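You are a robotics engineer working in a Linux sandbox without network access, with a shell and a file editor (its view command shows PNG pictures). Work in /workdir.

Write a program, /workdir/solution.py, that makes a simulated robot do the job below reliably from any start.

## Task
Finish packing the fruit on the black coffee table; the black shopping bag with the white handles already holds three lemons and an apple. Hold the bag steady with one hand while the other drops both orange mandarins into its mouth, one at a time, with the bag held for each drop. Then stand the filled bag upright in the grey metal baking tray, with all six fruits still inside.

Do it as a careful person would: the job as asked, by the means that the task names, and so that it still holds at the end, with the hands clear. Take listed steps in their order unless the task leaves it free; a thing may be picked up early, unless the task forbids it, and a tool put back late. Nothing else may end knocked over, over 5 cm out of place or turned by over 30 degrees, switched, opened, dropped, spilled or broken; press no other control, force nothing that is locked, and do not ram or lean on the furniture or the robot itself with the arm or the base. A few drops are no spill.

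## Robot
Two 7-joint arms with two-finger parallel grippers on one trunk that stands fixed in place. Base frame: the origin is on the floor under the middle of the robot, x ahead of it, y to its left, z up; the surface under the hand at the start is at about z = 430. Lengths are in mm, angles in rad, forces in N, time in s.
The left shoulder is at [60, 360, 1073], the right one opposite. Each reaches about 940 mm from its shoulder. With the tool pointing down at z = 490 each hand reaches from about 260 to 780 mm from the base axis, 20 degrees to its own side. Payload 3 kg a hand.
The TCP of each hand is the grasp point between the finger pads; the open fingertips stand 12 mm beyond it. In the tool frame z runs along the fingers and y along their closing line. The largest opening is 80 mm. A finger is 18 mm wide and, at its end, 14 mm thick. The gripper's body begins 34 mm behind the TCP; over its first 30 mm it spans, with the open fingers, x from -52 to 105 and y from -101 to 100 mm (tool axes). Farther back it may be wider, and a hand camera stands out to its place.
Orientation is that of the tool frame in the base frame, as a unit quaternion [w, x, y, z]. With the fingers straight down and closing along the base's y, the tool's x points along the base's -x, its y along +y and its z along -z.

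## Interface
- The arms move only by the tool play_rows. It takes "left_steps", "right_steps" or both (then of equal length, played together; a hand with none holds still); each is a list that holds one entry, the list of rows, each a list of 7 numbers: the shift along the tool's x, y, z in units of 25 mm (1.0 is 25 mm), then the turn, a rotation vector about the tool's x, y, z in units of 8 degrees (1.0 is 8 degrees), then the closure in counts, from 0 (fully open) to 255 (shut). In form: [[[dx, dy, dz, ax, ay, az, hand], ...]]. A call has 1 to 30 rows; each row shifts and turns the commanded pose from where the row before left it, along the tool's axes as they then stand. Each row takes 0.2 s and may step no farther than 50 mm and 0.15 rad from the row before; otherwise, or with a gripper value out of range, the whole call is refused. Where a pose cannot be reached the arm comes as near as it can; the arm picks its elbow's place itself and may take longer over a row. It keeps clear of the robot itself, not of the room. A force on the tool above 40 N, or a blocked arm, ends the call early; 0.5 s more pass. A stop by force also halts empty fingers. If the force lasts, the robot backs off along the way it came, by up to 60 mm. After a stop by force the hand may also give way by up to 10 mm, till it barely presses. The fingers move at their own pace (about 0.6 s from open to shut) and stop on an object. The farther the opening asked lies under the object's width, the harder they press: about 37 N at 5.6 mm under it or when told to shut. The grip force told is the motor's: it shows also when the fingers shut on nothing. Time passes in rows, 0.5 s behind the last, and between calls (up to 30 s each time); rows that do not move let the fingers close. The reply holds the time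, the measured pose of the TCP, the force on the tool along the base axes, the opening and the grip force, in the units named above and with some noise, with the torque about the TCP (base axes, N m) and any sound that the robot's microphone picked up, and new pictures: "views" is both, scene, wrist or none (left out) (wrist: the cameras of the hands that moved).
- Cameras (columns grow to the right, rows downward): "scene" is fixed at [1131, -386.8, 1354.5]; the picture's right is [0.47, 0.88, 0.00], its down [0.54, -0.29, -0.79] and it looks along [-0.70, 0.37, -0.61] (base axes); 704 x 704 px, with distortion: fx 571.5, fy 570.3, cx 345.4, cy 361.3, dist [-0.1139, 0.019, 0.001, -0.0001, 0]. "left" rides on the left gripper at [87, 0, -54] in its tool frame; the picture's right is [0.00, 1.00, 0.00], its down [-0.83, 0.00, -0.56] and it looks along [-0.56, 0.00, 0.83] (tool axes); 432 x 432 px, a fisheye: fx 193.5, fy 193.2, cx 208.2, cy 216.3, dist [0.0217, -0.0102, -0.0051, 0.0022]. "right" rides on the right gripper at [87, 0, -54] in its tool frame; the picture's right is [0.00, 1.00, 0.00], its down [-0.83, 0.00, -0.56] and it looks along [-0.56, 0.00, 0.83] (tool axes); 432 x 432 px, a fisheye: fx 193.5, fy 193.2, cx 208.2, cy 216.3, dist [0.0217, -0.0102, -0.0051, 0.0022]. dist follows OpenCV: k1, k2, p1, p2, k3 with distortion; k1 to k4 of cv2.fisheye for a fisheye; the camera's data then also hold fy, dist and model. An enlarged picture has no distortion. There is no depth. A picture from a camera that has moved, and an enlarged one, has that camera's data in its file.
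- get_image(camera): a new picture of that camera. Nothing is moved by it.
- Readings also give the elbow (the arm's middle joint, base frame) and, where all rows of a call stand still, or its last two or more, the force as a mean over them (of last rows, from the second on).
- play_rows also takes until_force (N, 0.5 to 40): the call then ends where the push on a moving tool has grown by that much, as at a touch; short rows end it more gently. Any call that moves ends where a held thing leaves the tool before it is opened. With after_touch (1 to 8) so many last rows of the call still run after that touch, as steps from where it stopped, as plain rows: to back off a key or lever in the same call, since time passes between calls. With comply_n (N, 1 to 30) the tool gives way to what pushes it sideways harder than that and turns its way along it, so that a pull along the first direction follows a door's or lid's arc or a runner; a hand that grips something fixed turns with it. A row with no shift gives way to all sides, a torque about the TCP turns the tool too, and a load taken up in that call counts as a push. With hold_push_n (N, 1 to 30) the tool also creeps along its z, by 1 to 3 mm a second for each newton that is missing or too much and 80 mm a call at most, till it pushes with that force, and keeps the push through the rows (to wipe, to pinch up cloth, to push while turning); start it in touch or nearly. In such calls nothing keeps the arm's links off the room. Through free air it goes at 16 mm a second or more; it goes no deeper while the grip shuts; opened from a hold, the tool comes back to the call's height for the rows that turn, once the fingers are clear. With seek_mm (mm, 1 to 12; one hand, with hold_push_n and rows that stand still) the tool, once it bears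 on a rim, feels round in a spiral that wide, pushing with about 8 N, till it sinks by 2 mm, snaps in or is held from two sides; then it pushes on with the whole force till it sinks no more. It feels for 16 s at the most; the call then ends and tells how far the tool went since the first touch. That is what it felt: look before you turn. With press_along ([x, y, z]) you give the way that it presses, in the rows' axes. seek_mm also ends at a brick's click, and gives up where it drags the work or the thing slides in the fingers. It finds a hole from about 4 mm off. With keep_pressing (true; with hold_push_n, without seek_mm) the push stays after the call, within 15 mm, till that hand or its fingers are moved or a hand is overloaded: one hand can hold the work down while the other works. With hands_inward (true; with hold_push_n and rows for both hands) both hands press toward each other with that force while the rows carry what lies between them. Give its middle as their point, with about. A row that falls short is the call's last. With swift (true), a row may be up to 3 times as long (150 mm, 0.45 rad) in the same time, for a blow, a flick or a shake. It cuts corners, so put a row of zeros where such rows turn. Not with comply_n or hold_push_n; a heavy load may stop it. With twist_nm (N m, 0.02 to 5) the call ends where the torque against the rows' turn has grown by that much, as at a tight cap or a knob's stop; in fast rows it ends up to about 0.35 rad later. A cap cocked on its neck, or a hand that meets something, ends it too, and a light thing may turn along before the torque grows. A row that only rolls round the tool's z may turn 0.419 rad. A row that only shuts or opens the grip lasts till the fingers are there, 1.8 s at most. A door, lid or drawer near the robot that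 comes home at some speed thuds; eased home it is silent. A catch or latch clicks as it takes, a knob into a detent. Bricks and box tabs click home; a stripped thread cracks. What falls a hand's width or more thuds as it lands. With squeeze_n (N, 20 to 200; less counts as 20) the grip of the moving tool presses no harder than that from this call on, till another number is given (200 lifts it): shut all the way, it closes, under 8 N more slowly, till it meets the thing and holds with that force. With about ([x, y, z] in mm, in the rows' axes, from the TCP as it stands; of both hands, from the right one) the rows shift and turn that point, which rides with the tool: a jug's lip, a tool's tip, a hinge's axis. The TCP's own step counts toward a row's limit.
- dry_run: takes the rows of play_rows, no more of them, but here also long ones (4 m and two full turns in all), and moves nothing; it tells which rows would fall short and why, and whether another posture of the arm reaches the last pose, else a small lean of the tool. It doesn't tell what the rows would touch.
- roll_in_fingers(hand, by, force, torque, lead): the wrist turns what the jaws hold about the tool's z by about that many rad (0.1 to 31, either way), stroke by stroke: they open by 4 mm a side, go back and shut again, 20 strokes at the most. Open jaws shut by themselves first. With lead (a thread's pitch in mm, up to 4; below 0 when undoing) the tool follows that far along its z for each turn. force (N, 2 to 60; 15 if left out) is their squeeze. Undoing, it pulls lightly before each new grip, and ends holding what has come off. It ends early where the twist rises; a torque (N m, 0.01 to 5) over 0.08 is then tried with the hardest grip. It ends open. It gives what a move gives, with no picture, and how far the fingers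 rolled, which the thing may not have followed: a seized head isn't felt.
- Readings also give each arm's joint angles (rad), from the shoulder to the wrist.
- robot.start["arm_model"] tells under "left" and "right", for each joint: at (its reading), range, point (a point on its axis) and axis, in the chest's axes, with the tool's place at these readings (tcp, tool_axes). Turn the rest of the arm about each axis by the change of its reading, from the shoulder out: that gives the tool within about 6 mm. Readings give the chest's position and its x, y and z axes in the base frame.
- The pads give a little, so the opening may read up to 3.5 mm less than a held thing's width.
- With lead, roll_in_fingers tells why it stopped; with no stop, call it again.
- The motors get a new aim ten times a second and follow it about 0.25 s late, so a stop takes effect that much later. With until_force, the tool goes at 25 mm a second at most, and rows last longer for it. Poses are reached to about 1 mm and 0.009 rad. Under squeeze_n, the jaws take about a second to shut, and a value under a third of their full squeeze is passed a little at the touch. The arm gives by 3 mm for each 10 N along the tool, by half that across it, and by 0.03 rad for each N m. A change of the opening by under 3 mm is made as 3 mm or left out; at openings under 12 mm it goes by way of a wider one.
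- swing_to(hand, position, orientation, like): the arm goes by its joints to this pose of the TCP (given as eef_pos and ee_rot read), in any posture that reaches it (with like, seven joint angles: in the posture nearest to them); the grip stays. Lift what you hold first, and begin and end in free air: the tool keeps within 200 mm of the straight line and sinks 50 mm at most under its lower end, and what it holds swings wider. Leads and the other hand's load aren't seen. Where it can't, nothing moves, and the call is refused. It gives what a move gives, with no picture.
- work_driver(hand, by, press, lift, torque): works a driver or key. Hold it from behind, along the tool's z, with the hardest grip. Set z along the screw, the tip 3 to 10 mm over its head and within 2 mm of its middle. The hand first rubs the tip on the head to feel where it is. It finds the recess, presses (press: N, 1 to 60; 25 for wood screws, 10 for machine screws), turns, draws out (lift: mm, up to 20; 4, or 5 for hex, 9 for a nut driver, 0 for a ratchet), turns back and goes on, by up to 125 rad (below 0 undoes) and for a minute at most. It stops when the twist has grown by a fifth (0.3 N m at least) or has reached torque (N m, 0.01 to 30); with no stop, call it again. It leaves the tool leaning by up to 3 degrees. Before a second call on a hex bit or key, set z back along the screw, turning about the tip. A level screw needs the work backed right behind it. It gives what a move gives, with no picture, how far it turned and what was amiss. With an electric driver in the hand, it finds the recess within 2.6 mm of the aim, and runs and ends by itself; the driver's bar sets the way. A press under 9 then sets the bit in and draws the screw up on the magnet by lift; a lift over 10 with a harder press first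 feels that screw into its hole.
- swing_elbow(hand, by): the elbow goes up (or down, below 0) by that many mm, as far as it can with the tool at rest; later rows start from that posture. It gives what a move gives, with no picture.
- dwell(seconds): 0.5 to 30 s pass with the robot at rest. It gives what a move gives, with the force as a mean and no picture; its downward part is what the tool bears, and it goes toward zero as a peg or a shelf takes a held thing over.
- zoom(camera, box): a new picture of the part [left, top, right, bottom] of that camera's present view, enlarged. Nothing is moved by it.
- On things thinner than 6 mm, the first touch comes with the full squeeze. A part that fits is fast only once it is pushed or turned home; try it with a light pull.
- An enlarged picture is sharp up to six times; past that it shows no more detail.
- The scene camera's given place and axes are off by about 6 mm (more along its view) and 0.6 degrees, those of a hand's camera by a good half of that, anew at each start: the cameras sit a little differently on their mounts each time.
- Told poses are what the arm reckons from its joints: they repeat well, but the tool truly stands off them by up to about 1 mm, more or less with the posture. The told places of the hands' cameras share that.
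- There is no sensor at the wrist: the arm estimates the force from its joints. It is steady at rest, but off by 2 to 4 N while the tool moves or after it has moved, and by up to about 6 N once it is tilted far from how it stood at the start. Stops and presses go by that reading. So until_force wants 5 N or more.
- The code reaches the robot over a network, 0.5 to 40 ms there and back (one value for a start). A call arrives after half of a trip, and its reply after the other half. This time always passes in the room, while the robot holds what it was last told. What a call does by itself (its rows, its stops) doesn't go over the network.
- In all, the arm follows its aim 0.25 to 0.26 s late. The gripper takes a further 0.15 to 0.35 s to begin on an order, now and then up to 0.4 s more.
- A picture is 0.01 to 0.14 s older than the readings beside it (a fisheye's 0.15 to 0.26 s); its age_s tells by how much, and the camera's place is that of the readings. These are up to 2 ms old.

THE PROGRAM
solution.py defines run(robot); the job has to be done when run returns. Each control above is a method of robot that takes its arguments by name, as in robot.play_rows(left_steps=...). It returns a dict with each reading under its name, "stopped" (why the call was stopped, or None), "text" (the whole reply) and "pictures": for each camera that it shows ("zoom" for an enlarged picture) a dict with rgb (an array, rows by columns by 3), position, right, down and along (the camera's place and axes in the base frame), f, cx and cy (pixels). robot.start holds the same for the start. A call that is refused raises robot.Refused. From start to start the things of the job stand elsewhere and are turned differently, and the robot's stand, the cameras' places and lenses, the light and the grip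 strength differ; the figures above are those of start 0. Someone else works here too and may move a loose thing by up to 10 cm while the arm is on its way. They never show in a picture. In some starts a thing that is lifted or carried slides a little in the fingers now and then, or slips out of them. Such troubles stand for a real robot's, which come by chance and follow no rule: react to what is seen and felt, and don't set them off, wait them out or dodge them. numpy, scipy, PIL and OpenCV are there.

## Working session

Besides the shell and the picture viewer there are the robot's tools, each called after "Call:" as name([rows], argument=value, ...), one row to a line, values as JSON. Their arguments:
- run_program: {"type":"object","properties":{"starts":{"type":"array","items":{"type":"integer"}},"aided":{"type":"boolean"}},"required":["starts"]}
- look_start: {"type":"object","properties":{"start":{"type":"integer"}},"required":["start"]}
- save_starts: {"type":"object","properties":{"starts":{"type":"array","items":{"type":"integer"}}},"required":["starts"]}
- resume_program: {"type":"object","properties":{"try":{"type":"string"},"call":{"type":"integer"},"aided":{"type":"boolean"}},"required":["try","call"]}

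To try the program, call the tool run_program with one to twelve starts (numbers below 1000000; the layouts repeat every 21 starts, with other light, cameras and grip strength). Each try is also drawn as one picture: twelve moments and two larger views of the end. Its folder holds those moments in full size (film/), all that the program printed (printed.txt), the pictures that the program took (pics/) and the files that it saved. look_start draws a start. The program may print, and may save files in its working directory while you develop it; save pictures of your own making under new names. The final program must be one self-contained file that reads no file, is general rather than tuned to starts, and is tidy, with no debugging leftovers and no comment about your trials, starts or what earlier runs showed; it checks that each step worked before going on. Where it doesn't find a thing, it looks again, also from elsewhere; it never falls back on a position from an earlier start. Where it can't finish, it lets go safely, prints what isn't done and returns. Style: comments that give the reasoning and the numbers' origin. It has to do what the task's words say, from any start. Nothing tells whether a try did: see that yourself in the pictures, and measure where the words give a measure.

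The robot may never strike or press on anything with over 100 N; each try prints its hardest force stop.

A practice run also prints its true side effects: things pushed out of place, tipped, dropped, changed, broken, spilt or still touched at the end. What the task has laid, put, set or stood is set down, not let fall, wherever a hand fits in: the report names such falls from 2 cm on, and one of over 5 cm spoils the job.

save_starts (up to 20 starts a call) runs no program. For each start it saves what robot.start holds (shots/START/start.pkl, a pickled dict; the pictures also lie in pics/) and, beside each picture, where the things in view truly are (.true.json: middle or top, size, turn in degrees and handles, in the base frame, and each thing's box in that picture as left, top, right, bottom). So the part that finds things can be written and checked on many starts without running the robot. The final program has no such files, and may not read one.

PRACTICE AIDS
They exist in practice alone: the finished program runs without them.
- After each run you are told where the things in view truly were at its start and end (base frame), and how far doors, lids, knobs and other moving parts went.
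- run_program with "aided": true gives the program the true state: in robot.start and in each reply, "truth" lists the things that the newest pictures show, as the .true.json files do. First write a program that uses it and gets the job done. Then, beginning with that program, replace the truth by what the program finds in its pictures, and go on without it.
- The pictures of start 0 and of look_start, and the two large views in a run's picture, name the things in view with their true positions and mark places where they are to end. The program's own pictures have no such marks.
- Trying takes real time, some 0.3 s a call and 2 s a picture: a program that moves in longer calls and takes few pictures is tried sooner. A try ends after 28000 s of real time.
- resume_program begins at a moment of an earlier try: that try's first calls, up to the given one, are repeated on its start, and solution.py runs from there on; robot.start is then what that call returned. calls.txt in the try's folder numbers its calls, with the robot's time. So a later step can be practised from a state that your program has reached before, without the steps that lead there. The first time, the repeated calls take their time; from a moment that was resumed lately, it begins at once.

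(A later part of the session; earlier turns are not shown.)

View /workdir/dev/v.png

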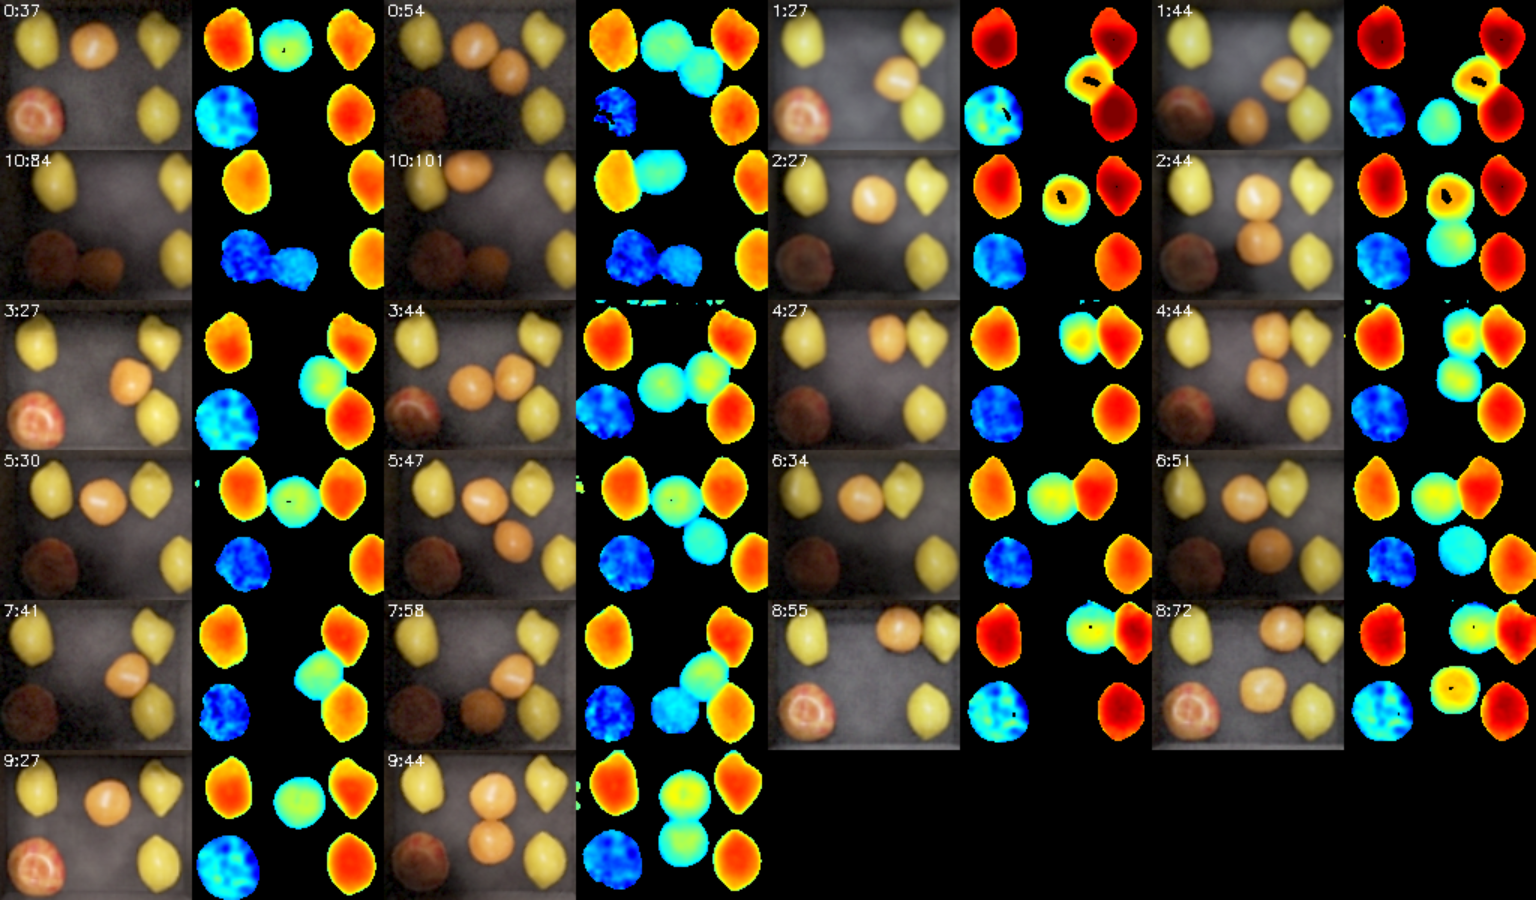

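```bash
cd /workdir && ls dev && cat dev/build.sh && wc -l dev/p*.py && cat dev/p0_head.py dev/p1_arm.py
```

```text
__pycache__
base.py
build.sh
cam.py
data.py
dbg.py
e1.py
fits_bag.pkl
fits_tray.pkl
fits_tray0.1.pkl
fits_tray0.3.pkl
lay.py
m0.png
m1.png
m2.png
m3.png
mont.py
moved.py
o1.txt
o2.txt
old
p0_head.py
p1_arm.py
p2_see.py
p3_plan.py
p4_job.py
sets.py
sol.py
summ.py
t1.py
t10.py
t11.py
t12.py
t13.py
t14.py
t2.py
t3.py
t4.py
t5.py
t6.py
t7.py
t8.py
t9.py
tplan.py
tsee.py
tv.py
v.png
#!/bin/sh
cd /workdir/dev; cat p0_head.py p1_arm.py p2_see.py p3_plan.py p4_job.py > sol.py
[ "$1" = dbg ] && cat sol.py dbg.py > ../solution.py
[ "$1" = final ] && cp sol.py ../solution.py
python3 -m py_compile sol.py
   61 dev/p0_head.py
  112 dev/p1_arm.py
  312 dev/p2_see.py
  306 dev/p3_plan.py
  424 dev/p4_job.py
 1215 total
"""Drop two mandarins into a held shopping bag, then stand the bag in the baking tray.

Lengths are in mm and forces in N; angles are in rad, except in tables and where "deg" says so.
"""
import itertools
from collections import namedtuple

import cv2
import numpy as np
from scipy.optimize import least_squares
from scipy.spatial.transform import Rotation

HANDS = ("left", "right")
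OTHER = {"left": "right", "right": "left"}
SIDE = {"left": 1, "right": -1}

# Sizes of the things, as measured. Only their places are unknown.
TABLE_Z = 430.0
TABLE_HALF = np.array([275.0, 494.0])
CLUTTER_HEIGHT = 135.0          # the tissue box, the tallest other thing on the table
FRUIT_RADIUS = 30.0
FRUIT_Z = TABLE_Z + 24          # middle of a mandarin, which is 48 high
BAG_HALF = np.array([100.0, 128.0])
BAG_HEIGHT = 301.0
WALL_X = 98.0                   # middle of a long wall, which is 3 thick
HANDLE_Y = 126.8                # the two arches stand on the bag's short walls
HANDLE_RADIUS = 7.0
HANDLE_SHIFT = 9.0              # both arches sit this far off the bag's middle, along their bar
BAR_HEIGHT = 371.5
# Middle line of half an arch: distance along the bar, height over the bag's foot.
ARCH = [(78, 304), (72, 322), (66, 343), (58, 362), (42, 370.5), (21, BAR_HEIGHT)]
TRAY_RIM = np.array([119.0, 163.5])     # half sizes of the dark band that the tray's rim shows
TRAY_RIM_HEIGHT = 13.0
TRAY_HALF = np.array([125.0, 170.0])
TRAY_FLOOR = 4.0
TRAY_HEIGHT = 18.0


def unit(vectors):
    return vectors / (np.linalg.norm(vectors, axis=-1, keepdims=True) + 1e-9)


def turn(axis, angle):
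    """Rotation matrix about a base axis; an array of angles gives a stack of them."""
    vectors = np.multiply.outer(angle, np.eye(3)["xyz".index(axis)])
    return rotation(vectors)


def rotation(vectors):
    """Rotation matrices of rotation vectors, for any leading shape."""
    vectors = np.asarray(vectors, float)
    return Rotation.from_rotvec(vectors.reshape(-1, 3)).as_matrix().reshape(vectors.shape + (3,))


def rotation_vector(matrices):
    return Rotation.from_matrix(matrices.reshape(-1, 3, 3)).as_rotvec().reshape(matrices.shape[:-1])


def wrap(angle, period=2 * np.pi):
    return (angle + period / 2) % period - period / 2


# ---------------------------------------------------------------- the arms

DOWN = np.diag([-1.0, 1.0, -1.0])       # fingers down, closing along the base's y

CAMERA_AT = np.array([87.0, 0.0, -54.0])
# The hand as balls (x, y, z, radius) in the tool frame, from the given sizes of palm and camera.
HAND_BALLS = np.array(
    [(0, y, z, 33) for y in (-74, -37, 0, 37, 74) for z in (-64, -88)]
    + [(-36, 0, -58, 22), (*CAMERA_AT, 24), (55, 0, -72, 22)]
    + [(0, y, -125, 32) for y in (-62, 62)]
    + [(0, 0, z, 56) for z in (-135, -185, -235)], float)


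def finger_balls(opening):
    """Both fingers as balls, tips first; they thicken towards the palm."""
    return np.array([(0, side * (opening / 2 + out), z, radius)
                     for out, z, radius in ((7, 3, 11), (10, -13, 12), (18, -30, 15))
                     for side in (-1, 1)], float)


class Arm:
    """Kinematics of one arm from the robot's own model, for many postures at once."""

    def __init__(self, hand, start):
        model = start["arm_model"][hand]
        chest, chest_axes = np.array(start["chest position"]), np.array(start["chest axes"])
        self.rest = np.array(model["at"], float)
        self.limits = np.array(model["range"], float)
        self.points = np.array(model["point"], float) @ chest_axes + chest
        self.axes = unit(np.array(model["axis"], float) @ chest_axes)
        self.tcp = np.array(model["tcp"], float) @ chest_axes + chest
        self.tool = (np.array(model["tool_axes"], float) @ chest_axes).T
        shoulder, upper, elbow, wrist = self.points[1:5]
        self.shoulder = shoulder
        fore = self.axes[4] * np.sign(self.axes[4] @ (wrist - elbow))
        side = -SIDE[hand] * self.axes[5]
        # (link, middle, radius): the links are about 125 thick, and the forearm bows towards the other arm.
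        balls = [(2, shoulder + (upper - shoulder) * part, 68) for part in (0.1, 0.5, 0.85)]
        balls += [(3, elbow + self.axes[3] * out, 62) for out in (-45, 45)]
        balls += [(4, wrist - fore * back + side * out, radius) for back, out, radius in
                  ((310, 0, 62), (230, 0, 62), (160, 50, 52), (85, 85, 42), (0, 78, 55), (0, 0, 58))]
        self.ball_link = [ball[0] for ball in balls]
        self.ball_rest = np.array([ball[1] for ball in balls])
        self.ball_radius = np.array([ball[2] for ball in balls], float)

    def links(self, joints):
        """Rotation and shift of each link against the rest posture, from the shoulder out."""
        turns = rotation((joints - self.rest)[..., None] * self.axes)
        frame, shift = np.eye(3), np.zeros(3)
        frames, shifts = [], []
        for index, point in enumerate(self.points):
            turned = frame @ turns[..., index, :, :]
            shift = shift + frame @ point - turned @ point
            frame = turned
            frames.append(frame)
            shifts.append(shift)
        return np.stack(frames, -3), np.stack(shifts, -2)

    def balls(self, joints, opening=80.0):
        """The whole arm as balls (x, y, z, radius); the six of the fingers come first."""
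        frames, shifts = self.links(joints)
        hand = np.vstack([finger_balls(opening), HAND_BALLS])
        link = [6] * len(hand) + self.ball_link
        rest = np.vstack([hand[:, :3] @ self.tool.T + self.tcp, self.ball_rest])
        middles = np.einsum("...bij,bj->...bi", frames[..., link, :, :], rest) + shifts[..., link, :]
        radii = np.broadcast_to(np.r_[hand[:, 3], self.ball_radius], middles.shape[:-1])
        return np.concatenate([middles, radii[..., None]], -1)

    def step(self, joints, poses):
        """One least-squares step towards the poses, and the miss (mm) from before that step.

        The arm's own control takes the smallest joint change too, so this foretells its elbow.
        """
        frames, shifts = self.links(joints)
        points = np.einsum("nbij,bj->nbi", frames, self.points) + shifts
        axes = np.einsum("nbij,bj->nbi", frames, self.axes)
        tcp = frames[:, 6] @ self.tcp + shifts[:, 6]
        twist = rotation_vector(poses[..., :3] @ (frames[:, 6] @ self.tool).transpose(0, 2, 1))
        error = np.hstack([(poses[..., 3] - tcp) / 1000, twist])
        columns = np.concatenate([np.cross(axes, tcp[:, None] - points) / 1000, axes], -1)
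        # A joint that would run into its limit stops there, and the others make up for it.
        change, moving = np.zeros_like(joints), np.ones(joints.shape, bool)
        for _ in range(2):
            rest = error - np.einsum("nb,nbi->ni", change * ~moving, columns)
            free = columns * moving[..., None]
            normal = free.transpose(0, 2, 1) @ free + 2e-5 * np.eye(6)
            wish = (free @ np.linalg.solve(normal, rest[..., None]))[..., 0]
            wish = wish / np.maximum(np.abs(wish).max(1, keepdims=True) / 0.5, 1) + change * ~moving
            change = np.clip(joints + wish, *self.limits.T) - joints
            moving &= np.abs(change - wish) < 1e-9
            if moving.all():
                break
        return joints + change, 1000 * np.linalg.norm(error, axis=1)

    def solve(self, poses, swivel):
        """Elbow-up postures for the poses, begun with the upper arm rolled by `swivel`, and misses."""
        way = poses[..., 3] - self.shoulder
        joints = np.tile([0, 0, 0, 1.7, 0, 0.5, 0.0], (len(poses), 1))
        joints[:, 0] = np.arctan2(way[:, 1], way[:, 0]) * self.axes[0, 2]
        joints[:, 1] = 0.3 - way[:, 2] / 550
        joints[:, 2] = swivel
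        # The last joint gets the whole spin at once, the way round that lies within its range.
        tool = self.links(joints)[0][:, 6] @ self.tool
        left_over = tool.transpose(0, 2, 1) @ poses[..., :3]
        spin = np.arctan2(left_over[:, 1, 0] - left_over[:, 0, 1], left_over[:, 0, 0] + left_over[:, 1, 1])
        middle = self.limits[6].mean()
        joints[:, 6] = middle + wrap(spin * np.sign(self.axes[6] @ self.tool[:, 2]) - middle)
        for _ in range(9):
            joints, miss = self.step(joints, poses)
        return joints, miss
```

```bash
cd /workdir && cat dev/p2_see.py
```

```text
# ---------------------------------------------------------------- seeing

class View:
    """A fisheye picture of a hand camera, and which of its pixels the robot itself leaves free."""

    def __init__(self, picture, hiding_balls):
        self.eye = np.array(picture["position"], float)
        self.axes = np.array([picture[name] for name in ("right", "down", "along")], float)
        self.focal = np.array([picture["f"], picture["fy"]])
        self.centre = np.array([picture["cx"], picture["cy"]])
        self.lens = np.array(picture["dist"], float)
        red, green, blue = cv2.split(cv2.GaussianBlur(picture["rgb"].astype(np.float32), (0, 0), 0.6))
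        # Ratios and logarithms ignore the exposure; the offsets keep the grain of black from counting.
        self.maps = {
            "white": np.log(np.maximum(1.5 * blue - 0.5 * red, 0) + 30),    # wood counts as dark
            "dark": -2 * np.log((red + green + blue) / 3 + 10),
            "warm": np.clip((red - blue) / (red + blue + 30) * 6 - 0.7, 0, 1),  # fruit and wood are 1
            "pale": (blue > 0.7 * red) & (blue > 110),
        }
        height, width = red.shape
        self.free = np.zeros((height, width), np.uint8)
        cv2.circle(self.free, (width // 2, height // 2), width // 2 - 3, 1, -1)
        angles = np.linspace(0, 2 * np.pi, 12, endpoint=False)
        for *middle, radius in hiding_balls:
            if (middle - self.eye) @ self.axes[2] > 0:
                circle = np.c_[np.cos(angles), np.sin(angles)] @ self.across(middle)
                self.cover(self.free, middle + radius * circle)

    def across(self, point):
        """Two directions at right angles to the line of sight to a point."""
        return np.linalg.svd([point - self.eye])[2][1:]

    def project(self, points):
        local = (points - self.eye) @ self.axes.T
        radius = np.hypot(local[..., 0], local[..., 1]) + 1e-9
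        angle = np.arctan2(radius, local[..., 2])
        # The lens formula holds within the picture only, which ends at about 1.1 rad.
        bent = angle * np.polyval(np.r_[self.lens[::-1], 1], np.minimum(angle, 1.3) ** 2)
        return (self.centre + self.focal * local[..., :2] * (bent / radius)[..., None]).astype(np.float32)

    def cover(self, mask, points):
        """Clear the mask over the outline of a convex body."""
        cv2.fillConvexPoly(mask, cv2.convexHull(self.project(points).astype(np.int32)), 0)

    def sample(self, name, points, bag=None):
        """A measure at a 2-d array of points; nan where the robot, or the bag if given, hides them."""
        free = self.free.copy()
        for part in BAG_PARTS if bag else ():
            self.cover(free, bag.to_base(part))
        image = np.where(free > 0, self.maps[name], np.nan).astype(np.float32)
        return cv2.remap(image, self.project(points), None, cv2.INTER_LINEAR, borderValue=np.nan)


class Placed:
    """A thing's pose: x, y and z of the middle of its foot, its turn, and its lean about x and y."""

    def __init__(self, pose):
        self.pose = np.array(pose, float)
        self.foot, self.yaw, self.lean = self.pose[:3], self.pose[3], np.hypot(*self.pose[4:])
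        self.frame = rotation([*self.pose[4:], 0]) @ turn("z", self.yaw)

    def to_base(self, points):
        return np.asarray(points) @ self.frame.T + self.foot

    def to_own(self, points):
        return (points - self.foot) @ self.frame

    def shifted(self, along_x):
        return Placed([*self.to_base([along_x, 0, 0]), *self.pose[3:]])

    def reversed(self):
        return Placed(self.pose + [0, 0, 0, np.pi, 0, 0])

    def outside(self, points, half):
        """How far points lie outside a rectangle about the foot, seen from above (inside: below 0)."""
        beyond = np.abs(self.to_own(points)[..., :2]) - half
        return np.linalg.norm(np.maximum(beyond, 0), axis=-1) + np.minimum(beyond.max(-1), 0)


def wire(*lines):
    """Middles and directions of the pieces of some polylines."""
    lines = [np.array(line, float) for line in lines]
    return (np.vstack([(line[1:] + line[:-1]) / 2 for line in lines]),
            np.vstack([unit(np.diff(line, axis=0)) for line in lines]))


def outline(half, height, pieces=8, corner=0.0):
    """The sides of a level rectangle as polylines, anticlockwise, stopping short of its corners."""
    x, y = half
    sides = [np.linspace((x, corner - y, height), (x, y - corner, height), pieces + 1),
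             np.linspace((x - corner, y, height), (corner - x, y, height), pieces + 1)]
    return sides + [side * [-1, -1, 1] for side in sides]


ARCHES = [np.array([(HANDLE_SHIFT + u, side * HANDLE_Y, z) for u, z in
                    [(-u, z) for u, z in ARCH] + [(0, BAR_HEIGHT)] + ARCH[::-1]]) for side in (-1, 1)]
HANDLE_WIRE = wire(*ARCHES)
TRAY_WIRE = wire(*outline(TRAY_RIM, TRAY_RIM_HEIGHT, 10, 16))
# Convex parts that hide what lies behind the bag, grown by what its pose may be off.
BAG_PARTS = [np.vstack(outline(BAG_HALF + 4, 0) + outline(BAG_HALF + 4, BAG_HEIGHT + 3))] + [
    np.vstack([arch + 11 * way for way in np.vstack([np.eye(3), -np.eye(3)])]) for arch in ARCHES]

CELL = 4.0
# Ground plan of all that the hands can reach.
GRID = np.stack(np.meshgrid(np.arange(120, 1080, CELL), np.arange(-720, 720, CELL), indexing="ij"), -1)


def level(height):
    """The ground plan's points at a height over the table."""
    return np.dstack([GRID, np.full(GRID.shape[:2], TABLE_Z + height)])


def disc(radius, hole=-1):
    span = np.arange(-int(radius / CELL), int(radius / CELL) + 1) * CELL
    distance = np.hypot(*np.meshgrid(span, span))
    return ((distance <= radius) & (distance > hole)).astype(np.uint8)


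def mean_of_seen(stack, unseen):
    seen = np.isfinite(stack)
    return np.where(seen.any(0), np.nansum(stack, 0) / np.maximum(seen.sum(0), 1), unseen)


def search(plans, points):
    """The few level poses at which a model's points, each on its own ground plan, gather the most."""
    margin = int(np.abs(points[:, :2]).max() * 1.5 / CELL)
    padded = [np.pad(plan.astype(np.float32), margin) for plan in plans]
    rows, columns = GRID.shape[:2]
    found = []
    for yaw in np.radians(np.arange(-90, 90, 3)):
        cells = np.round(points @ turn("z", yaw).T / CELL).astype(int) + margin
        score = sum(plan[i:i + rows, j:j + columns] for (i, j, _), plan in zip(cells, padded))
        best = np.unravel_index(score.argmax(), score.shape)
        found.append((score[best], [*GRID[best], TABLE_Z, yaw, 0, 0]))
    poses = []
    for _, pose in sorted(found, reverse=True):
        if all(np.hypot(pose[0] - other[0], pose[1] - other[1]) > 25 for other in poses):
            poses.append(pose)
    return [Placed(pose) for pose in poses[:4]]


def search_wire(views, name, points, width, bag=None):
    """Poses at which a wire model lies on lines of a measure that are thinner than twice `width`."""
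    heights = np.round(points[:, 2] / 5) * 5
    lines = {}
    for height in set(heights):
        stack = []
        for view in views:
            plan = view.sample(name, level(height), bag)
            thin = cv2.morphologyEx(np.nan_to_num(plan, nan=-20), cv2.MORPH_TOPHAT, disc(width))
            stack.append(np.where(np.isfinite(plan), np.minimum(thin, 0.8), np.nan))
        lines[height] = cv2.GaussianBlur(mean_of_seen(np.array(stack), 0.0), (0, 0), 0.8)
    return search([lines[height] for height in heights], points)


LONE=0.2
Fit = namedtuple("Fit", "placed share visible")


def fit_wire(views, name, model, half_width, guess, spread, bag=None, lone=0.0):
    """Move a wire model onto the middles of the lines that it shows as; `spread` ties it to the guess.

    Gives the pose, the share of the model's visible pieces that met a line, and their number.
    """
    points, directions = model
    placed = guess
    for reach in (12, 7, 5, 5):
        span = np.arange(-reach - half_width - 2, reach + half_width + 3)
        middles = placed.to_base(points)
        normals, lines, weights = [], [], []
        for view in views:
            normal = unit(np.cross(middles - view.eye, directions @ placed.frame.T))
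            profile = view.sample(name, middles[:, None] + span[:, None] * normal[:, None], bag)
            slope = profile[:, 4:] - profile[:, :-4]
            # A line needs both its edges: a rise before its middle and a fall behind it.
            rise, fall = np.maximum(slope[:, :-2 * half_width], 0), np.maximum(-slope[:, 2 * half_width:], 0)
            lines.append(np.sqrt(rise * np.maximum(fall, lone * rise)))
            normals.append(normal)
            weights.append(250 / np.maximum(np.linalg.norm(middles - view.eye, axis=1), 200))
        seen = np.isfinite(np.array(lines)[..., reach])
        normals, lines = np.array(normals), np.nan_to_num(lines)
        offsets, strengths = lines.argmax(-1) - reach, lines.max(-1) * seen
        weights = np.array(weights) ** 2 * np.minimum(strengths / 0.3, 1)

        def residuals(pose):
            misses = (normals * (Placed(pose).to_base(points) - middles)).sum(-1) - offsets
            return np.r_[(weights * np.arcsinh(misses / 2)).ravel(), (pose - guess.pose) / spread]

        placed = Placed(least_squares(residuals, placed.pose, x_scale=spread, max_nfev=15).x)
    met = (strengths > 0.08) & (np.abs(offsets) < reach)
    visible = seen.any(0).sum()
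    fit_wire.info = strengths, offsets, seen
    return Fit(placed, met.any(0).sum() / max(visible, 1), visible)


def good(fit, least_visible):
    """Chance lines meet up to two thirds of a model's pieces; the real thing meets nearly all."""
    return fit.share >= 0.8 and fit.visible >= least_visible


def fit_bag(views, guess):
    """Fit the handles. Shading fakes a lean of up to 2 deg, so only more than that is believed."""
    fit = fit_wire(views, "white", HANDLE_WIRE, int(HANDLE_RADIUS), guess, [30, 30, 8, 0.3, 0.04, 0.04])
    if fit.placed.lean > np.radians(2.5):
        return fit
    top = fit.placed.to_base([0, 0, BAR_HEIGHT])
    upright = Placed([top[0], top[1], top[2] - BAR_HEIGHT, fit.placed.yaw, 0, 0])
    return fit_wire(views, "white", HANDLE_WIRE, int(HANDLE_RADIUS), upright, [30, 30, 8, 0.3, 1e-4, 1e-4])


def find_bag(views):
    """The bag from its white handles, or None. It may be the wrong way round: see rim_evidence."""
    guesses = search_wire(views, "white", HANDLE_WIRE[0] - [HANDLE_SHIFT, 0, 0], 16)
    fits = [fit_bag(views, guess.shifted(-HANDLE_SHIFT)) for guess in guesses]
    fit = max(fits, key=lambda fit: fit.share ** 2 * fit.visible)
    return fit.placed if good(fit, 14) else None


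def other_way_round(bag):
    """The other pose of the bag that has its handles in the same place."""
    return bag.shifted(2 * HANDLE_SHIFT).reversed()


def rim_evidence(views, bag):
    """How clearly the rims of both long walls show as edges where this pose puts them."""
    evidence = 0
    for view, rim in itertools.product(views, outline(BAG_HALF - 3, BAG_HEIGHT, 24, 28)[::2]):
        across = np.outer(np.arange(-7, 8), [1, 0, 0])
        profile = mean_of_seen(view.sample("dark", bag.to_base(rim[:, None] + across)), np.nan)
        bend = np.abs(profile[6:] + profile[:-6] - 2 * profile[3:-3]).max()
        # Grain alone bends the profile by about 0.02, a rim by 0.2 or more; a hidden one is undecided.
        evidence += np.log(np.clip(np.nan_to_num(bend, nan=0.06), 0.02, 0.2))
    return evidence


def fit_tray(views, guess, bag):
    level_guess = Placed([*guess.foot[:2], TABLE_Z, guess.yaw, 0, 0])
    # The height is left free by what a camera may be off along its view.
    return fit_wire(views, "dark", TRAY_WIRE, 4, level_guess, [30, 30, 6, 0.3, 1e-4, 1e-4], bag, LONE)


def find_tray(views, bag):
    """The tray from the dark band of its rim, or None; its long side lies along its y."""
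    fits = [fit_tray(views, guess, bag) for guess in search_wire(views, "dark", TRAY_WIRE[0], 12, bag)]
    fit = max(fits, key=lambda fit: fit.share ** 3 * fit.visible)
    return fit.placed if good(fit, 20) else None


def find_table(views, bag):
    """The table top: a rectangle of its size with wooden floor just outside it and none inside."""
    wood = mean_of_seen(np.array([view.sample("warm", level(0), bag) for view in views]), 0.5) - 0.5
    outer, inner = (wire(*outline(TABLE_HALF + band, 0))[0] for band in (12, -12))
    return search([wood] * len(outer) + [-wood] * len(inner), np.vstack([outer, inner]))[0]


def find_clutter(views, table, bag, tray):
    """Distance plan to pale things on the table. A lamp's glare is pale from one place only."""
    plans = np.array([view.sample("pale", level(CLUTTER_HEIGHT - 35), bag) for view in views])
    pale = (np.nansum(plans, 0) > 1.5) & (mean_of_seen(plans, 0) > 0.7)
    pale &= (table.outside(level(0), TABLE_HALF) < 30) & (tray.outside(level(0), TRAY_HALF) > 0)
    pale = cv2.morphologyEx(pale.astype(np.uint8), cv2.MORPH_CLOSE, disc(12))
    pale = cv2.morphologyEx(pale, cv2.MORPH_OPEN, disc(20))
    return np.minimum(cv2.distanceTransform(1 - pale, cv2.DIST_L2, 5), 100) * CELL


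def centre_fruit(view, guess, bag=None):
    """The middle of the mandarin near a guess, or None unless a patch of its size shows whole."""
    span = np.arange(-48, 49, 1.5)
    flat = np.stack(np.meshgrid(span, span), -1)
    radius = np.linalg.norm(flat, axis=-1)
    middle = np.array(guess, float)
    for _ in range(6):
        across = view.across(middle)
        patch = view.sample("warm", middle + flat @ across, bag)
        blob = (patch > 0.5) & (radius < 36)
        if not blob.any():
            return None
        # On a steep line of sight its known height says how far away it is; on a flat one, the guess.
        sight = middle + flat[blob].mean(0) @ across - view.eye
        weighted = sight * [1, 1, 5]
        middle = view.eye + sight * (weighted @ (guess - view.eye)) / (weighted @ sight)
    whole = np.isfinite(patch[radius < 27]).mean() > 0.9
    filled = mean_of_seen(patch[radius < 24], 0) > 0.75
    # A strip of floor runs on through the ring; a second mandarin fills a fifth of it at most.
    alone = mean_of_seen(patch[(radius > 38) & (radius < 46)], 1) < 0.22
    if not (whole and filled and alone):
        return None
    narrow, wide = np.sqrt(np.linalg.eigvalsh(np.cov(flat[blob].T)))
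    return np.array([*middle[:2], FRUIT_Z]) if wide < 1.5 * narrow else None    # from the side, 60 by 48


def find_mandarins(views, table, bag):
    """Middles of the warm, round patches on the table, each from the nearest view that shows it whole."""
    inner, ring = (kernel / kernel.sum() for kernel in (disc(20), disc(68, 48)))
    on_table = table.outside(level(0), TABLE_HALF) < -10
    sightings = []
    for view in views:
        plan = np.nan_to_num(view.sample("warm", level(FRUIT_Z - TABLE_Z), bag))
        score = (cv2.filter2D(plan, -1, inner) - cv2.filter2D(plan, -1, ring)) * on_table
        while score.max() > 0.45:
            peak = GRID[np.unravel_index(score.argmax(), score.shape)]
            score[np.linalg.norm(GRID - peak, axis=-1) < 45] = 0
            middle = centre_fruit(view, [*peak, FRUIT_Z], bag)
            if middle is not None and table.outside(middle, TABLE_HALF) < -15:
                sightings.append((np.linalg.norm(middle - view.eye), middle))
    found = []
    for _, middle in sorted(sightings, key=lambda sighting: sighting[0]):
        if all(np.linalg.norm(middle - other) > 40 for other in found):
            found.append(middle)
    return found
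```

```bash
cd /workdir && cat dev/p3_plan.py
```

```text
# ---------------------------------------------------------------- planning
# A tool pose is a 3 x 4 array: the tool's axes as columns, then the TCP. Every action has the same
# form: the arm swings to a pose at travel height, in the posture that the action needs, goes down
# along straight lines, and comes back the same way.

TRAVEL_Z = 930.0        # a swing may sink by 50; a held mandarin then still clears the handles by 40
HOVER = 100.0           # a hand stops this far before a grip, to look
STAND_FRONT, STAND_Z = 190.0, (675.0, 745.0)    # the plate that carries the arms
SWIVELS = (0.0, -0.6, 0.6)


def make_poses(positions, frames):
    return np.concatenate([frames, np.broadcast_to(positions, frames.shape[:-1])[..., None]], -1)


def moved(poses, shift):
    return make_poses(poses[..., 3] + shift, poses[..., :3])


def backed_off(poses, distance):
    """The poses drawn back along the fingers."""
    return moved(poses, -distance * poses[..., 2])


def descents(*stops):
    """Paths (..., stop, 3, 4) from travel height straight down to the first stop, and on."""
    rise = np.maximum(TRAVEL_Z - stops[0][..., 2, 3], 0)
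    return np.stack([moved(stops[0], rise[..., None] * [0, 0, 1]), *stops], -3)


def subdivide(paths, length, angle):
    """The paths in steps of at most so many mm and rad, as many for each, without their start."""
    steps = []
    stops = np.moveaxis(paths, -3, 0)
    for start, end in zip(stops, stops[1:]):
        way = end[..., 3] - start[..., 3]
        twist = rotation_vector(end[..., :3] @ start[..., :3].swapaxes(-1, -2))
        count = max(np.linalg.norm(way, axis=-1).max() / length, np.linalg.norm(twist, axis=-1).max() / angle)
        for part in np.linspace(0, 1, int(np.ceil(count)) + 1)[1:]:
            steps.append(make_poses(start[..., 3] + part * way, rotation(part * twist) @ start[..., :3]))
    return np.stack(steps or [stops[-1]], -3)


def combinations(*values):
    """All combinations of some lists of numbers, one array for each list."""
    return np.array(list(itertools.product(*values)), float).T


def over(flat_distance, height):
    """Distance to an upright prism, from that to its ground plan and the height over its top."""
    both = np.hypot(np.maximum(flat_distance, 0), np.maximum(height, 0))
    return both + np.minimum(np.maximum(flat_distance, height), 0)


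def gap_between(balls, others):
    """Least gap between two sets of balls, for any leading shapes that broadcast."""
    first, second = balls[..., :3], others[..., :3]
    squares = ((first ** 2).sum(-1)[..., :, None] + (second ** 2).sum(-1)[..., None, :]
               - 2 * first @ second.swapaxes(-1, -2))
    return (np.sqrt(np.abs(squares)) - balls[..., :, None, 3] - others[..., None, :, 3]).min((-1, -2))


class Room(namedtuple("Room", "table bag tray clutter mandarins other_arm", defaults=[None] * 4 + [(), None])):
    """What is known to be in an arm's way."""

    def without(self, mandarin):
        return self._replace(mandarins=[other for other in self.mandarins
                                        if np.linalg.norm(other - mandarin) > FRUIT_RADIUS])

    def clutter_distance(self, points):
        cells = np.round((points[..., :2] - GRID[0, 0]) / CELL).astype(int)
        cells = np.clip(cells, 0, np.array(GRID.shape[:2]) - 1)
        return self.clutter[cells[..., 0], cells[..., 1]]

    def clearance(self, balls):
        """Least gap between an arm's balls and all this."""
        middles, radii = balls[..., :3], balls[..., 3]
        x, z = middles[..., 0], middles[..., 2]
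        # The table's height is known far better than any place on it, so less room is needed there.
        gaps = [z - TABLE_Z + 10, over(x - STAND_FRONT, np.abs(z - np.mean(STAND_Z)) - np.ptp(STAND_Z) / 2)]
        gaps += [np.linalg.norm(middles - mandarin, axis=-1) - FRUIT_RADIUS for mandarin in self.mandarins]
        if self.bag:
            wall = np.abs(self.bag.outside(middles, BAG_HALF - 2)) - 2
            gaps.append(over(wall, self.bag.to_own(middles)[..., 2] - BAG_HEIGHT))
        if self.tray:
            rim = np.abs(self.tray.outside(middles, TRAY_HALF - 5)) - 5
            gaps.append(over(rim, z - TABLE_Z - TRAY_HEIGHT) + 4)
            gaps.append(over(self.clutter_distance(middles), z - TABLE_Z - CLUTTER_HEIGHT))
        gap = (np.min(gaps, 0) - radii).min(-1)
        if self.bag:
            handles = np.insert(self.bag.to_base(np.vstack(ARCHES)), 3, HANDLE_RADIUS, axis=1)
            gap = np.minimum(gap, gap_between(balls, handles))
        if self.other_arm is not None:
            gap = np.minimum(gap, gap_between(balls, self.other_arm) - 15)
        return gap


def crowding(gap, least, easy):
    """Cost of a gap: none from `easy` up, 1 at `least`, endless below that."""
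    return np.where(gap < least, np.inf, (np.maximum(easy - gap, 0) / (easy - least)) ** 2)


def strain(arm, joints, miss, room):
    """Cost of postures: for being near things, near a joint's limit or near a straight elbow."""
    to_limits = np.minimum(joints - arm.limits[:, 0], arm.limits[:, 1] - joints)
    # Far down on the table the shoulder (joint 1) has to go to its limit; the others never need to.
    cost = (3 * crowding(room.clearance(arm.balls(joints)), 8, 35) + crowding(to_limits[..., 1], -0.01, 0.12)
            + 2 * crowding(np.delete(to_limits, 1, -1).min(-1), 0.08, 0.4)
            + crowding(joints[..., 3], 0.62, 1.1))     # the elbow is straight at 0.47
    return np.where(miss < 2, cost, np.inf)


def rehearse(arm, joints, paths, room):
    """Follow tool paths in the model. Gives each one's worst strain and its joints at every step."""
    steps = subdivide(paths, 45, 0.2)
    track = np.repeat(joints[:, None], steps.shape[1] + 1, 1)
    worst = np.zeros(len(paths))
    for index in range(steps.shape[1]):
        alive = np.isfinite(worst)
        if not alive.any():
            break
        now = before = track[alive, index]
        for _ in range(4):
            now, miss = arm.step(now, steps[alive, index])
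        # Where a joint races, the wrist is flipping over, and the real arm may go another way.
        cost = strain(arm, now, miss, room) + 2 * crowding(-np.abs(now - before).max(1), -0.5, -0.25)
        worst[alive] = np.maximum(worst[alive], cost)
        track[alive, index + 1] = now
    return worst, track


Options = namedtuple("Options", "index cost top bottom")


def weigh(arm, joints, paths, costs, room, keep=60):
    """The best ways down some paths, each with its cost and its postures at the top and the bottom."""
    goals = paths[:, -1]
    # Most are ruled out by the hand's bulk at the goal alone, which needs no joints.
    shape = np.vstack([finger_balls(80), HAND_BALLS])
    middles = goals[:, None, :, 3] + shape[:, :3] @ goals[..., :3].swapaxes(1, 2)
    balls = np.dstack([middles, np.broadcast_to(shape[:, 3], middles.shape[:2])])
    index = np.flatnonzero(room.clearance(balls) >= 8)
    if not len(index):
        return Options(index, np.zeros(0), np.zeros((0, 7)), np.zeros((0, 7)))
    bottom, miss = arm.solve(goals[np.tile(index, len(SWIVELS))], np.repeat(SWIVELS, len(index)))
    index = np.tile(index, len(SWIVELS))
    # Plain postures and short swings are preferred: they are the easiest to foretell.
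    cost = costs[index] + 0.2 * (bottom[:, [2, 4]] ** 2).sum(1) + 0.08 * np.abs(bottom - joints).sum(1)
    at_goal = strain(arm, bottom, miss, room)
    order = np.argsort(cost + at_goal)[:keep]
    index, cost, bottom, at_goal = index[order], cost[order], bottom[order], at_goal[order]
    on_the_way, track = rehearse(arm, bottom, paths[index, ::-1], room)
    top = track[:, -1]
    swing = joints + np.linspace(0.1, 1, 10)[:, None, None] * (top - joints)
    cost += np.maximum(at_goal, on_the_way) + 3 * crowding(room.clearance(arm.balls(swing)).min(0), 8, 45)
    order = np.argsort(cost)[:np.isfinite(cost).sum()]
    return Options(index[order], cost[order], top[order], bottom[order])


Plan = namedtuple("Plan", "cost path top bottom")


def best_plan(arm, joints, paths, costs, room):
    options = weigh(arm, joints, paths, costs, room)
    if not len(options.index):
        return None
    return Plan(options.cost[0], paths[options.index[0]], options.top[0], options.bottom[0])


def tool_frames(spin, pitch, roll):
    """Tool frames from angles in deg: pitch is about the closing line, roll across it."""
    spin, pitch, roll = np.radians([spin, pitch, roll])
    return turn("z", spin) @ turn("x", roll) @ turn("y", pitch) @ DOWN


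def plan_pick(arm, joints, room, mandarin, up_in_tool=(0, 0, -1)):
    """A path to the hover pose and on around a mandarin, with the tool best tilted as given."""
    away = (mandarin - arm.shoulder)[:2]
    if np.linalg.norm(away) > 695:
        return None
    spin, pitch, roll = combinations(range(0, 360, 12), range(-40, 41, 8), (-8, 0, 8))
    frames = tool_frames(spin, pitch, roll)
    # The TCP goes 3 above the equator, so that the fingertips stay off the table. At the end of
    # the arm's reach (680) it stays up to 4 higher and 4 nearer; the pads still span the equator.
    short = np.clip((np.linalg.norm(away) - 665) / 4, 0, 4)
    grips = make_poses(mandarin + [*(-short * unit(away)), 3 + short], frames)
    costs = 2 * ((frames[:, 2] - up_in_tool) ** 2).sum(1) + (roll / 16) ** 2
    return best_plan(arm, joints, descents(backed_off(grips, HOVER), grips), costs, room.without(mandarin))


def plan_drop(arm, joints, room, side):
    """A path to a pose low in the bag's mouth, best 35 to one side, where no other fruit lies."""
    spin, pitch, roll, height, nearer = combinations(range(0, 360, 20), range(-45, 46, 15), (-18, 0, 18),
                                                     (35, 60, 85, 115), (0, 1))
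    towards_arm = np.sign(room.bag.to_own(arm.shoulder)) * [35, 50, 0]
    places = np.where(nearer[:, None], towards_arm, [35 * side, 0, 0]) + np.outer(BAG_HEIGHT + height, [0, 0, 1])
    drops = make_poses(room.bag.to_base(places), room.bag.frame @ tool_frames(spin, pitch, roll))
    costs = height / 60 + (pitch / 50) ** 2 + (roll / 30) ** 2 + 1.5 * nearer
    return best_plan(arm, joints, descents(drops), costs, room)


def plan_look(arm, joints, room, eye, spins):
    """A path that brings the camera to a place, or near it, looking down, at one of some spins (rad)."""
    spin, pitch, back, up = combinations(np.degrees(spins), (32, 16), (0, 70, 140), (0, 60))
    frames = tool_frames(spin, pitch, 0 * spin)
    eyes = eye + np.outer(up, [0, 0, 1]) + np.outer(back, unit((arm.shoulder - eye) * [1, 1, 0]))
    looks = make_poses(eyes - frames @ CAMERA_AT, frames)
    return best_plan(arm, joints, descents(looks), (32 - pitch) / 30 + back / 70 + up / 100, room)


def handle_grips(bag, side, along, lean, pitch, flip):
    """Grips across the bar of the handle on one side, leaning outwards (angles in deg)."""
    frames = bag.frame @ tool_frames(0 * lean, pitch, -side * lean) @ turn("z", np.pi * flip)
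    bar = bag.to_base(np.outer(along, [1, 0, 0]) + [0, side * HANDLE_Y, BAR_HEIGHT])
    # The bar lies 3 behind the TCP, so that an error in height does not put it at the fingertips.
    return backed_off(make_poses(bar, frames), -12)


def plan_hold(arm, joints, room):
    """A path onto the handle on the arm's own side. Pinched straight across, the bag crumples."""
    side = np.sign(room.bag.to_own(arm.shoulder * [1, 3, 1])[1])
    along, lean, pitch, flip = combinations([HANDLE_SHIFT], (35, 28), range(-24, 25, 12), (0, 1))
    grips = handle_grips(room.bag, side, along, lean, pitch, flip)
    costs = (35 - lean) / 7 + (pitch / 40) ** 2
    return best_plan(arm, joints, descents(backed_off(grips, HOVER), grips), costs, room)


def carried(grips, bag, places):
    """Paths of hands that keep their grips while the bag goes through some places."""
    positions, frames = bag.to_own(grips[..., 3]), bag.frame.T @ grips[..., :3]
    return np.stack([make_poses(place.to_base(positions), place.frame @ frames) for place in places], -3)


def plan_way(room, start, end):
    """Cost and poses of the bag's way, turning early or late, straight or on a bow; or None.

    It goes as low as the things under it allow, so that it has no way to fall if a grip fails.
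    """
    part = np.linspace(0, 1, 11)
    shell = np.vstack(outline(BAG_HALF, 0))
    sideways = unit(np.cross([0, 0, 1], end.foot - start.foot))
    best = None
    for (begin, finish), bow in itertools.product(((0, 1), (0, 0.6), (0.3, 0.8), (0.5, 1)), (0, -50, 50)):
        feet = start.foot + np.outer(part, end.foot - start.foot) + np.outer(bow * np.sin(np.pi * part), sideways)
        yaws = start.yaw + (end.yaw - start.yaw) * np.clip((part - begin) / (finish - begin), 0, 1)
        places = [Placed([x, y, TABLE_Z, yaw, 0, 0]) for (x, y, _), yaw in zip(feet, yaws)]
        swept = np.array([place.to_base(shell) for place in places[1:]])
        # The clutter's plan is drawn about 10 too large.
        gap = min(room.clutter_distance(swept).min() + 10, swept[..., 0].min() - STAND_FRONT)
        over_fruit = any(place.outside(mandarin, BAG_HALF) < FRUIT_RADIUS + 12
                         for place in places[1:] for mandarin in room.mandarins)
        height = TABLE_Z + 15 + (2 * (FRUIT_Z - TABLE_Z) if over_fruit else TRAY_HEIGHT)
        cost = crowding(gap, 8, 50) + over_fruit + abs(bow) / 200 + 0.1 * (1 - finish + begin)
        if cost < (best[0] if best else np.inf):
            best = cost, [Placed([*place.foot[:2], height, *place.pose[3:]]) for place in places]
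    return best


Carry = namedtuple("Carry", "cost end plans")


def plan_carry(arms, joints, room, goal):
    """Grips on both handles that both arms can keep all the way to a goal, either way round."""
    bag = room.bag
    along, lean, pitch, flip = combinations((-22, 0, 22), (52, 43, 34), range(-36, 37, 9), (0, 1))
    costs = ((52 - lean) / 15) ** 2 + (pitch / 45) ** 2 + np.abs(along) / 100
    nearest = wrap(goal.yaw - bag.yaw, np.pi)
    best = None
    for swing, left_side in itertools.product((nearest, nearest - np.copysign(np.pi, nearest)), (1, -1)):
        end = Placed([*goal.foot, bag.yaw + swing, 0, 0])
        sides = {"left": left_side, "right": -left_side}
        crossed = any(place.frame[1, 1] * left_side < -0.6 for place in (bag, end))
        found = None if crossed or abs(swing) > np.radians(135) else plan_way(room, bag, end)
        if not found:
            continue
        options = {}
        for hand, arm in arms.items():
            grips = handle_grips(bag, sides[hand], along, lean, pitch, flip)
            paths = descents(backed_off(grips, HOVER), grips)
            down = weigh(arm, joints[hand], paths, costs, room, keep=300)
            if len(down.index):
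                onward = carried(grips[down.index], bag, [bag, *found[1], end])
                onward = np.concatenate([onward, backed_off(onward[:, -1:], HOVER)], 1)
                cost, track = rehearse(arm, down.bottom, onward, Room())
                moments = np.linspace(0, track.shape[1] - 1, 12).astype(int)
                options[hand] = down._replace(cost=down.cost + cost), paths, track[:, moments]
        # The line through both grips must pass over the bag's middle, or the bag would hang askew.
        for shift in set(along) if len(options) == 2 else ():
            picks, costs_of, balls = {}, {}, {}
            for hand, (down, _, track) in options.items():
                cost = np.where(along[down.index] == shift * SIDE[hand], down.cost, np.inf)
                picks[hand] = np.argsort(cost)[:25]
                costs_of[hand], balls[hand] = cost[picks[hand]], arms[hand].balls(track[picks[hand]])
            gaps = gap_between(balls["left"][:, None], balls["right"][None]).min(-1)
            total = found[0] + costs_of["left"][:, None] + costs_of["right"][None] + 3 * crowding(gaps, 20, 80)
            pair = np.unravel_index(total.argmin(), total.shape)
            if total[pair] < (best.cost if best else np.inf):
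                plans = {}
                for hand, choice in zip(HANDS, pair):
                    (down, paths, _), pick = options[hand], picks[hand][choice]
                    plans[hand] = Plan(down.cost[pick], paths[down.index[pick]], down.top[pick], down.bottom[pick])
                best = Carry(total[pair], end, plans)
                plan_carry.info = gaps[pair], found[0], plans["left"].cost, plans["right"].cost, np.degrees(swing), shift
    return best
```

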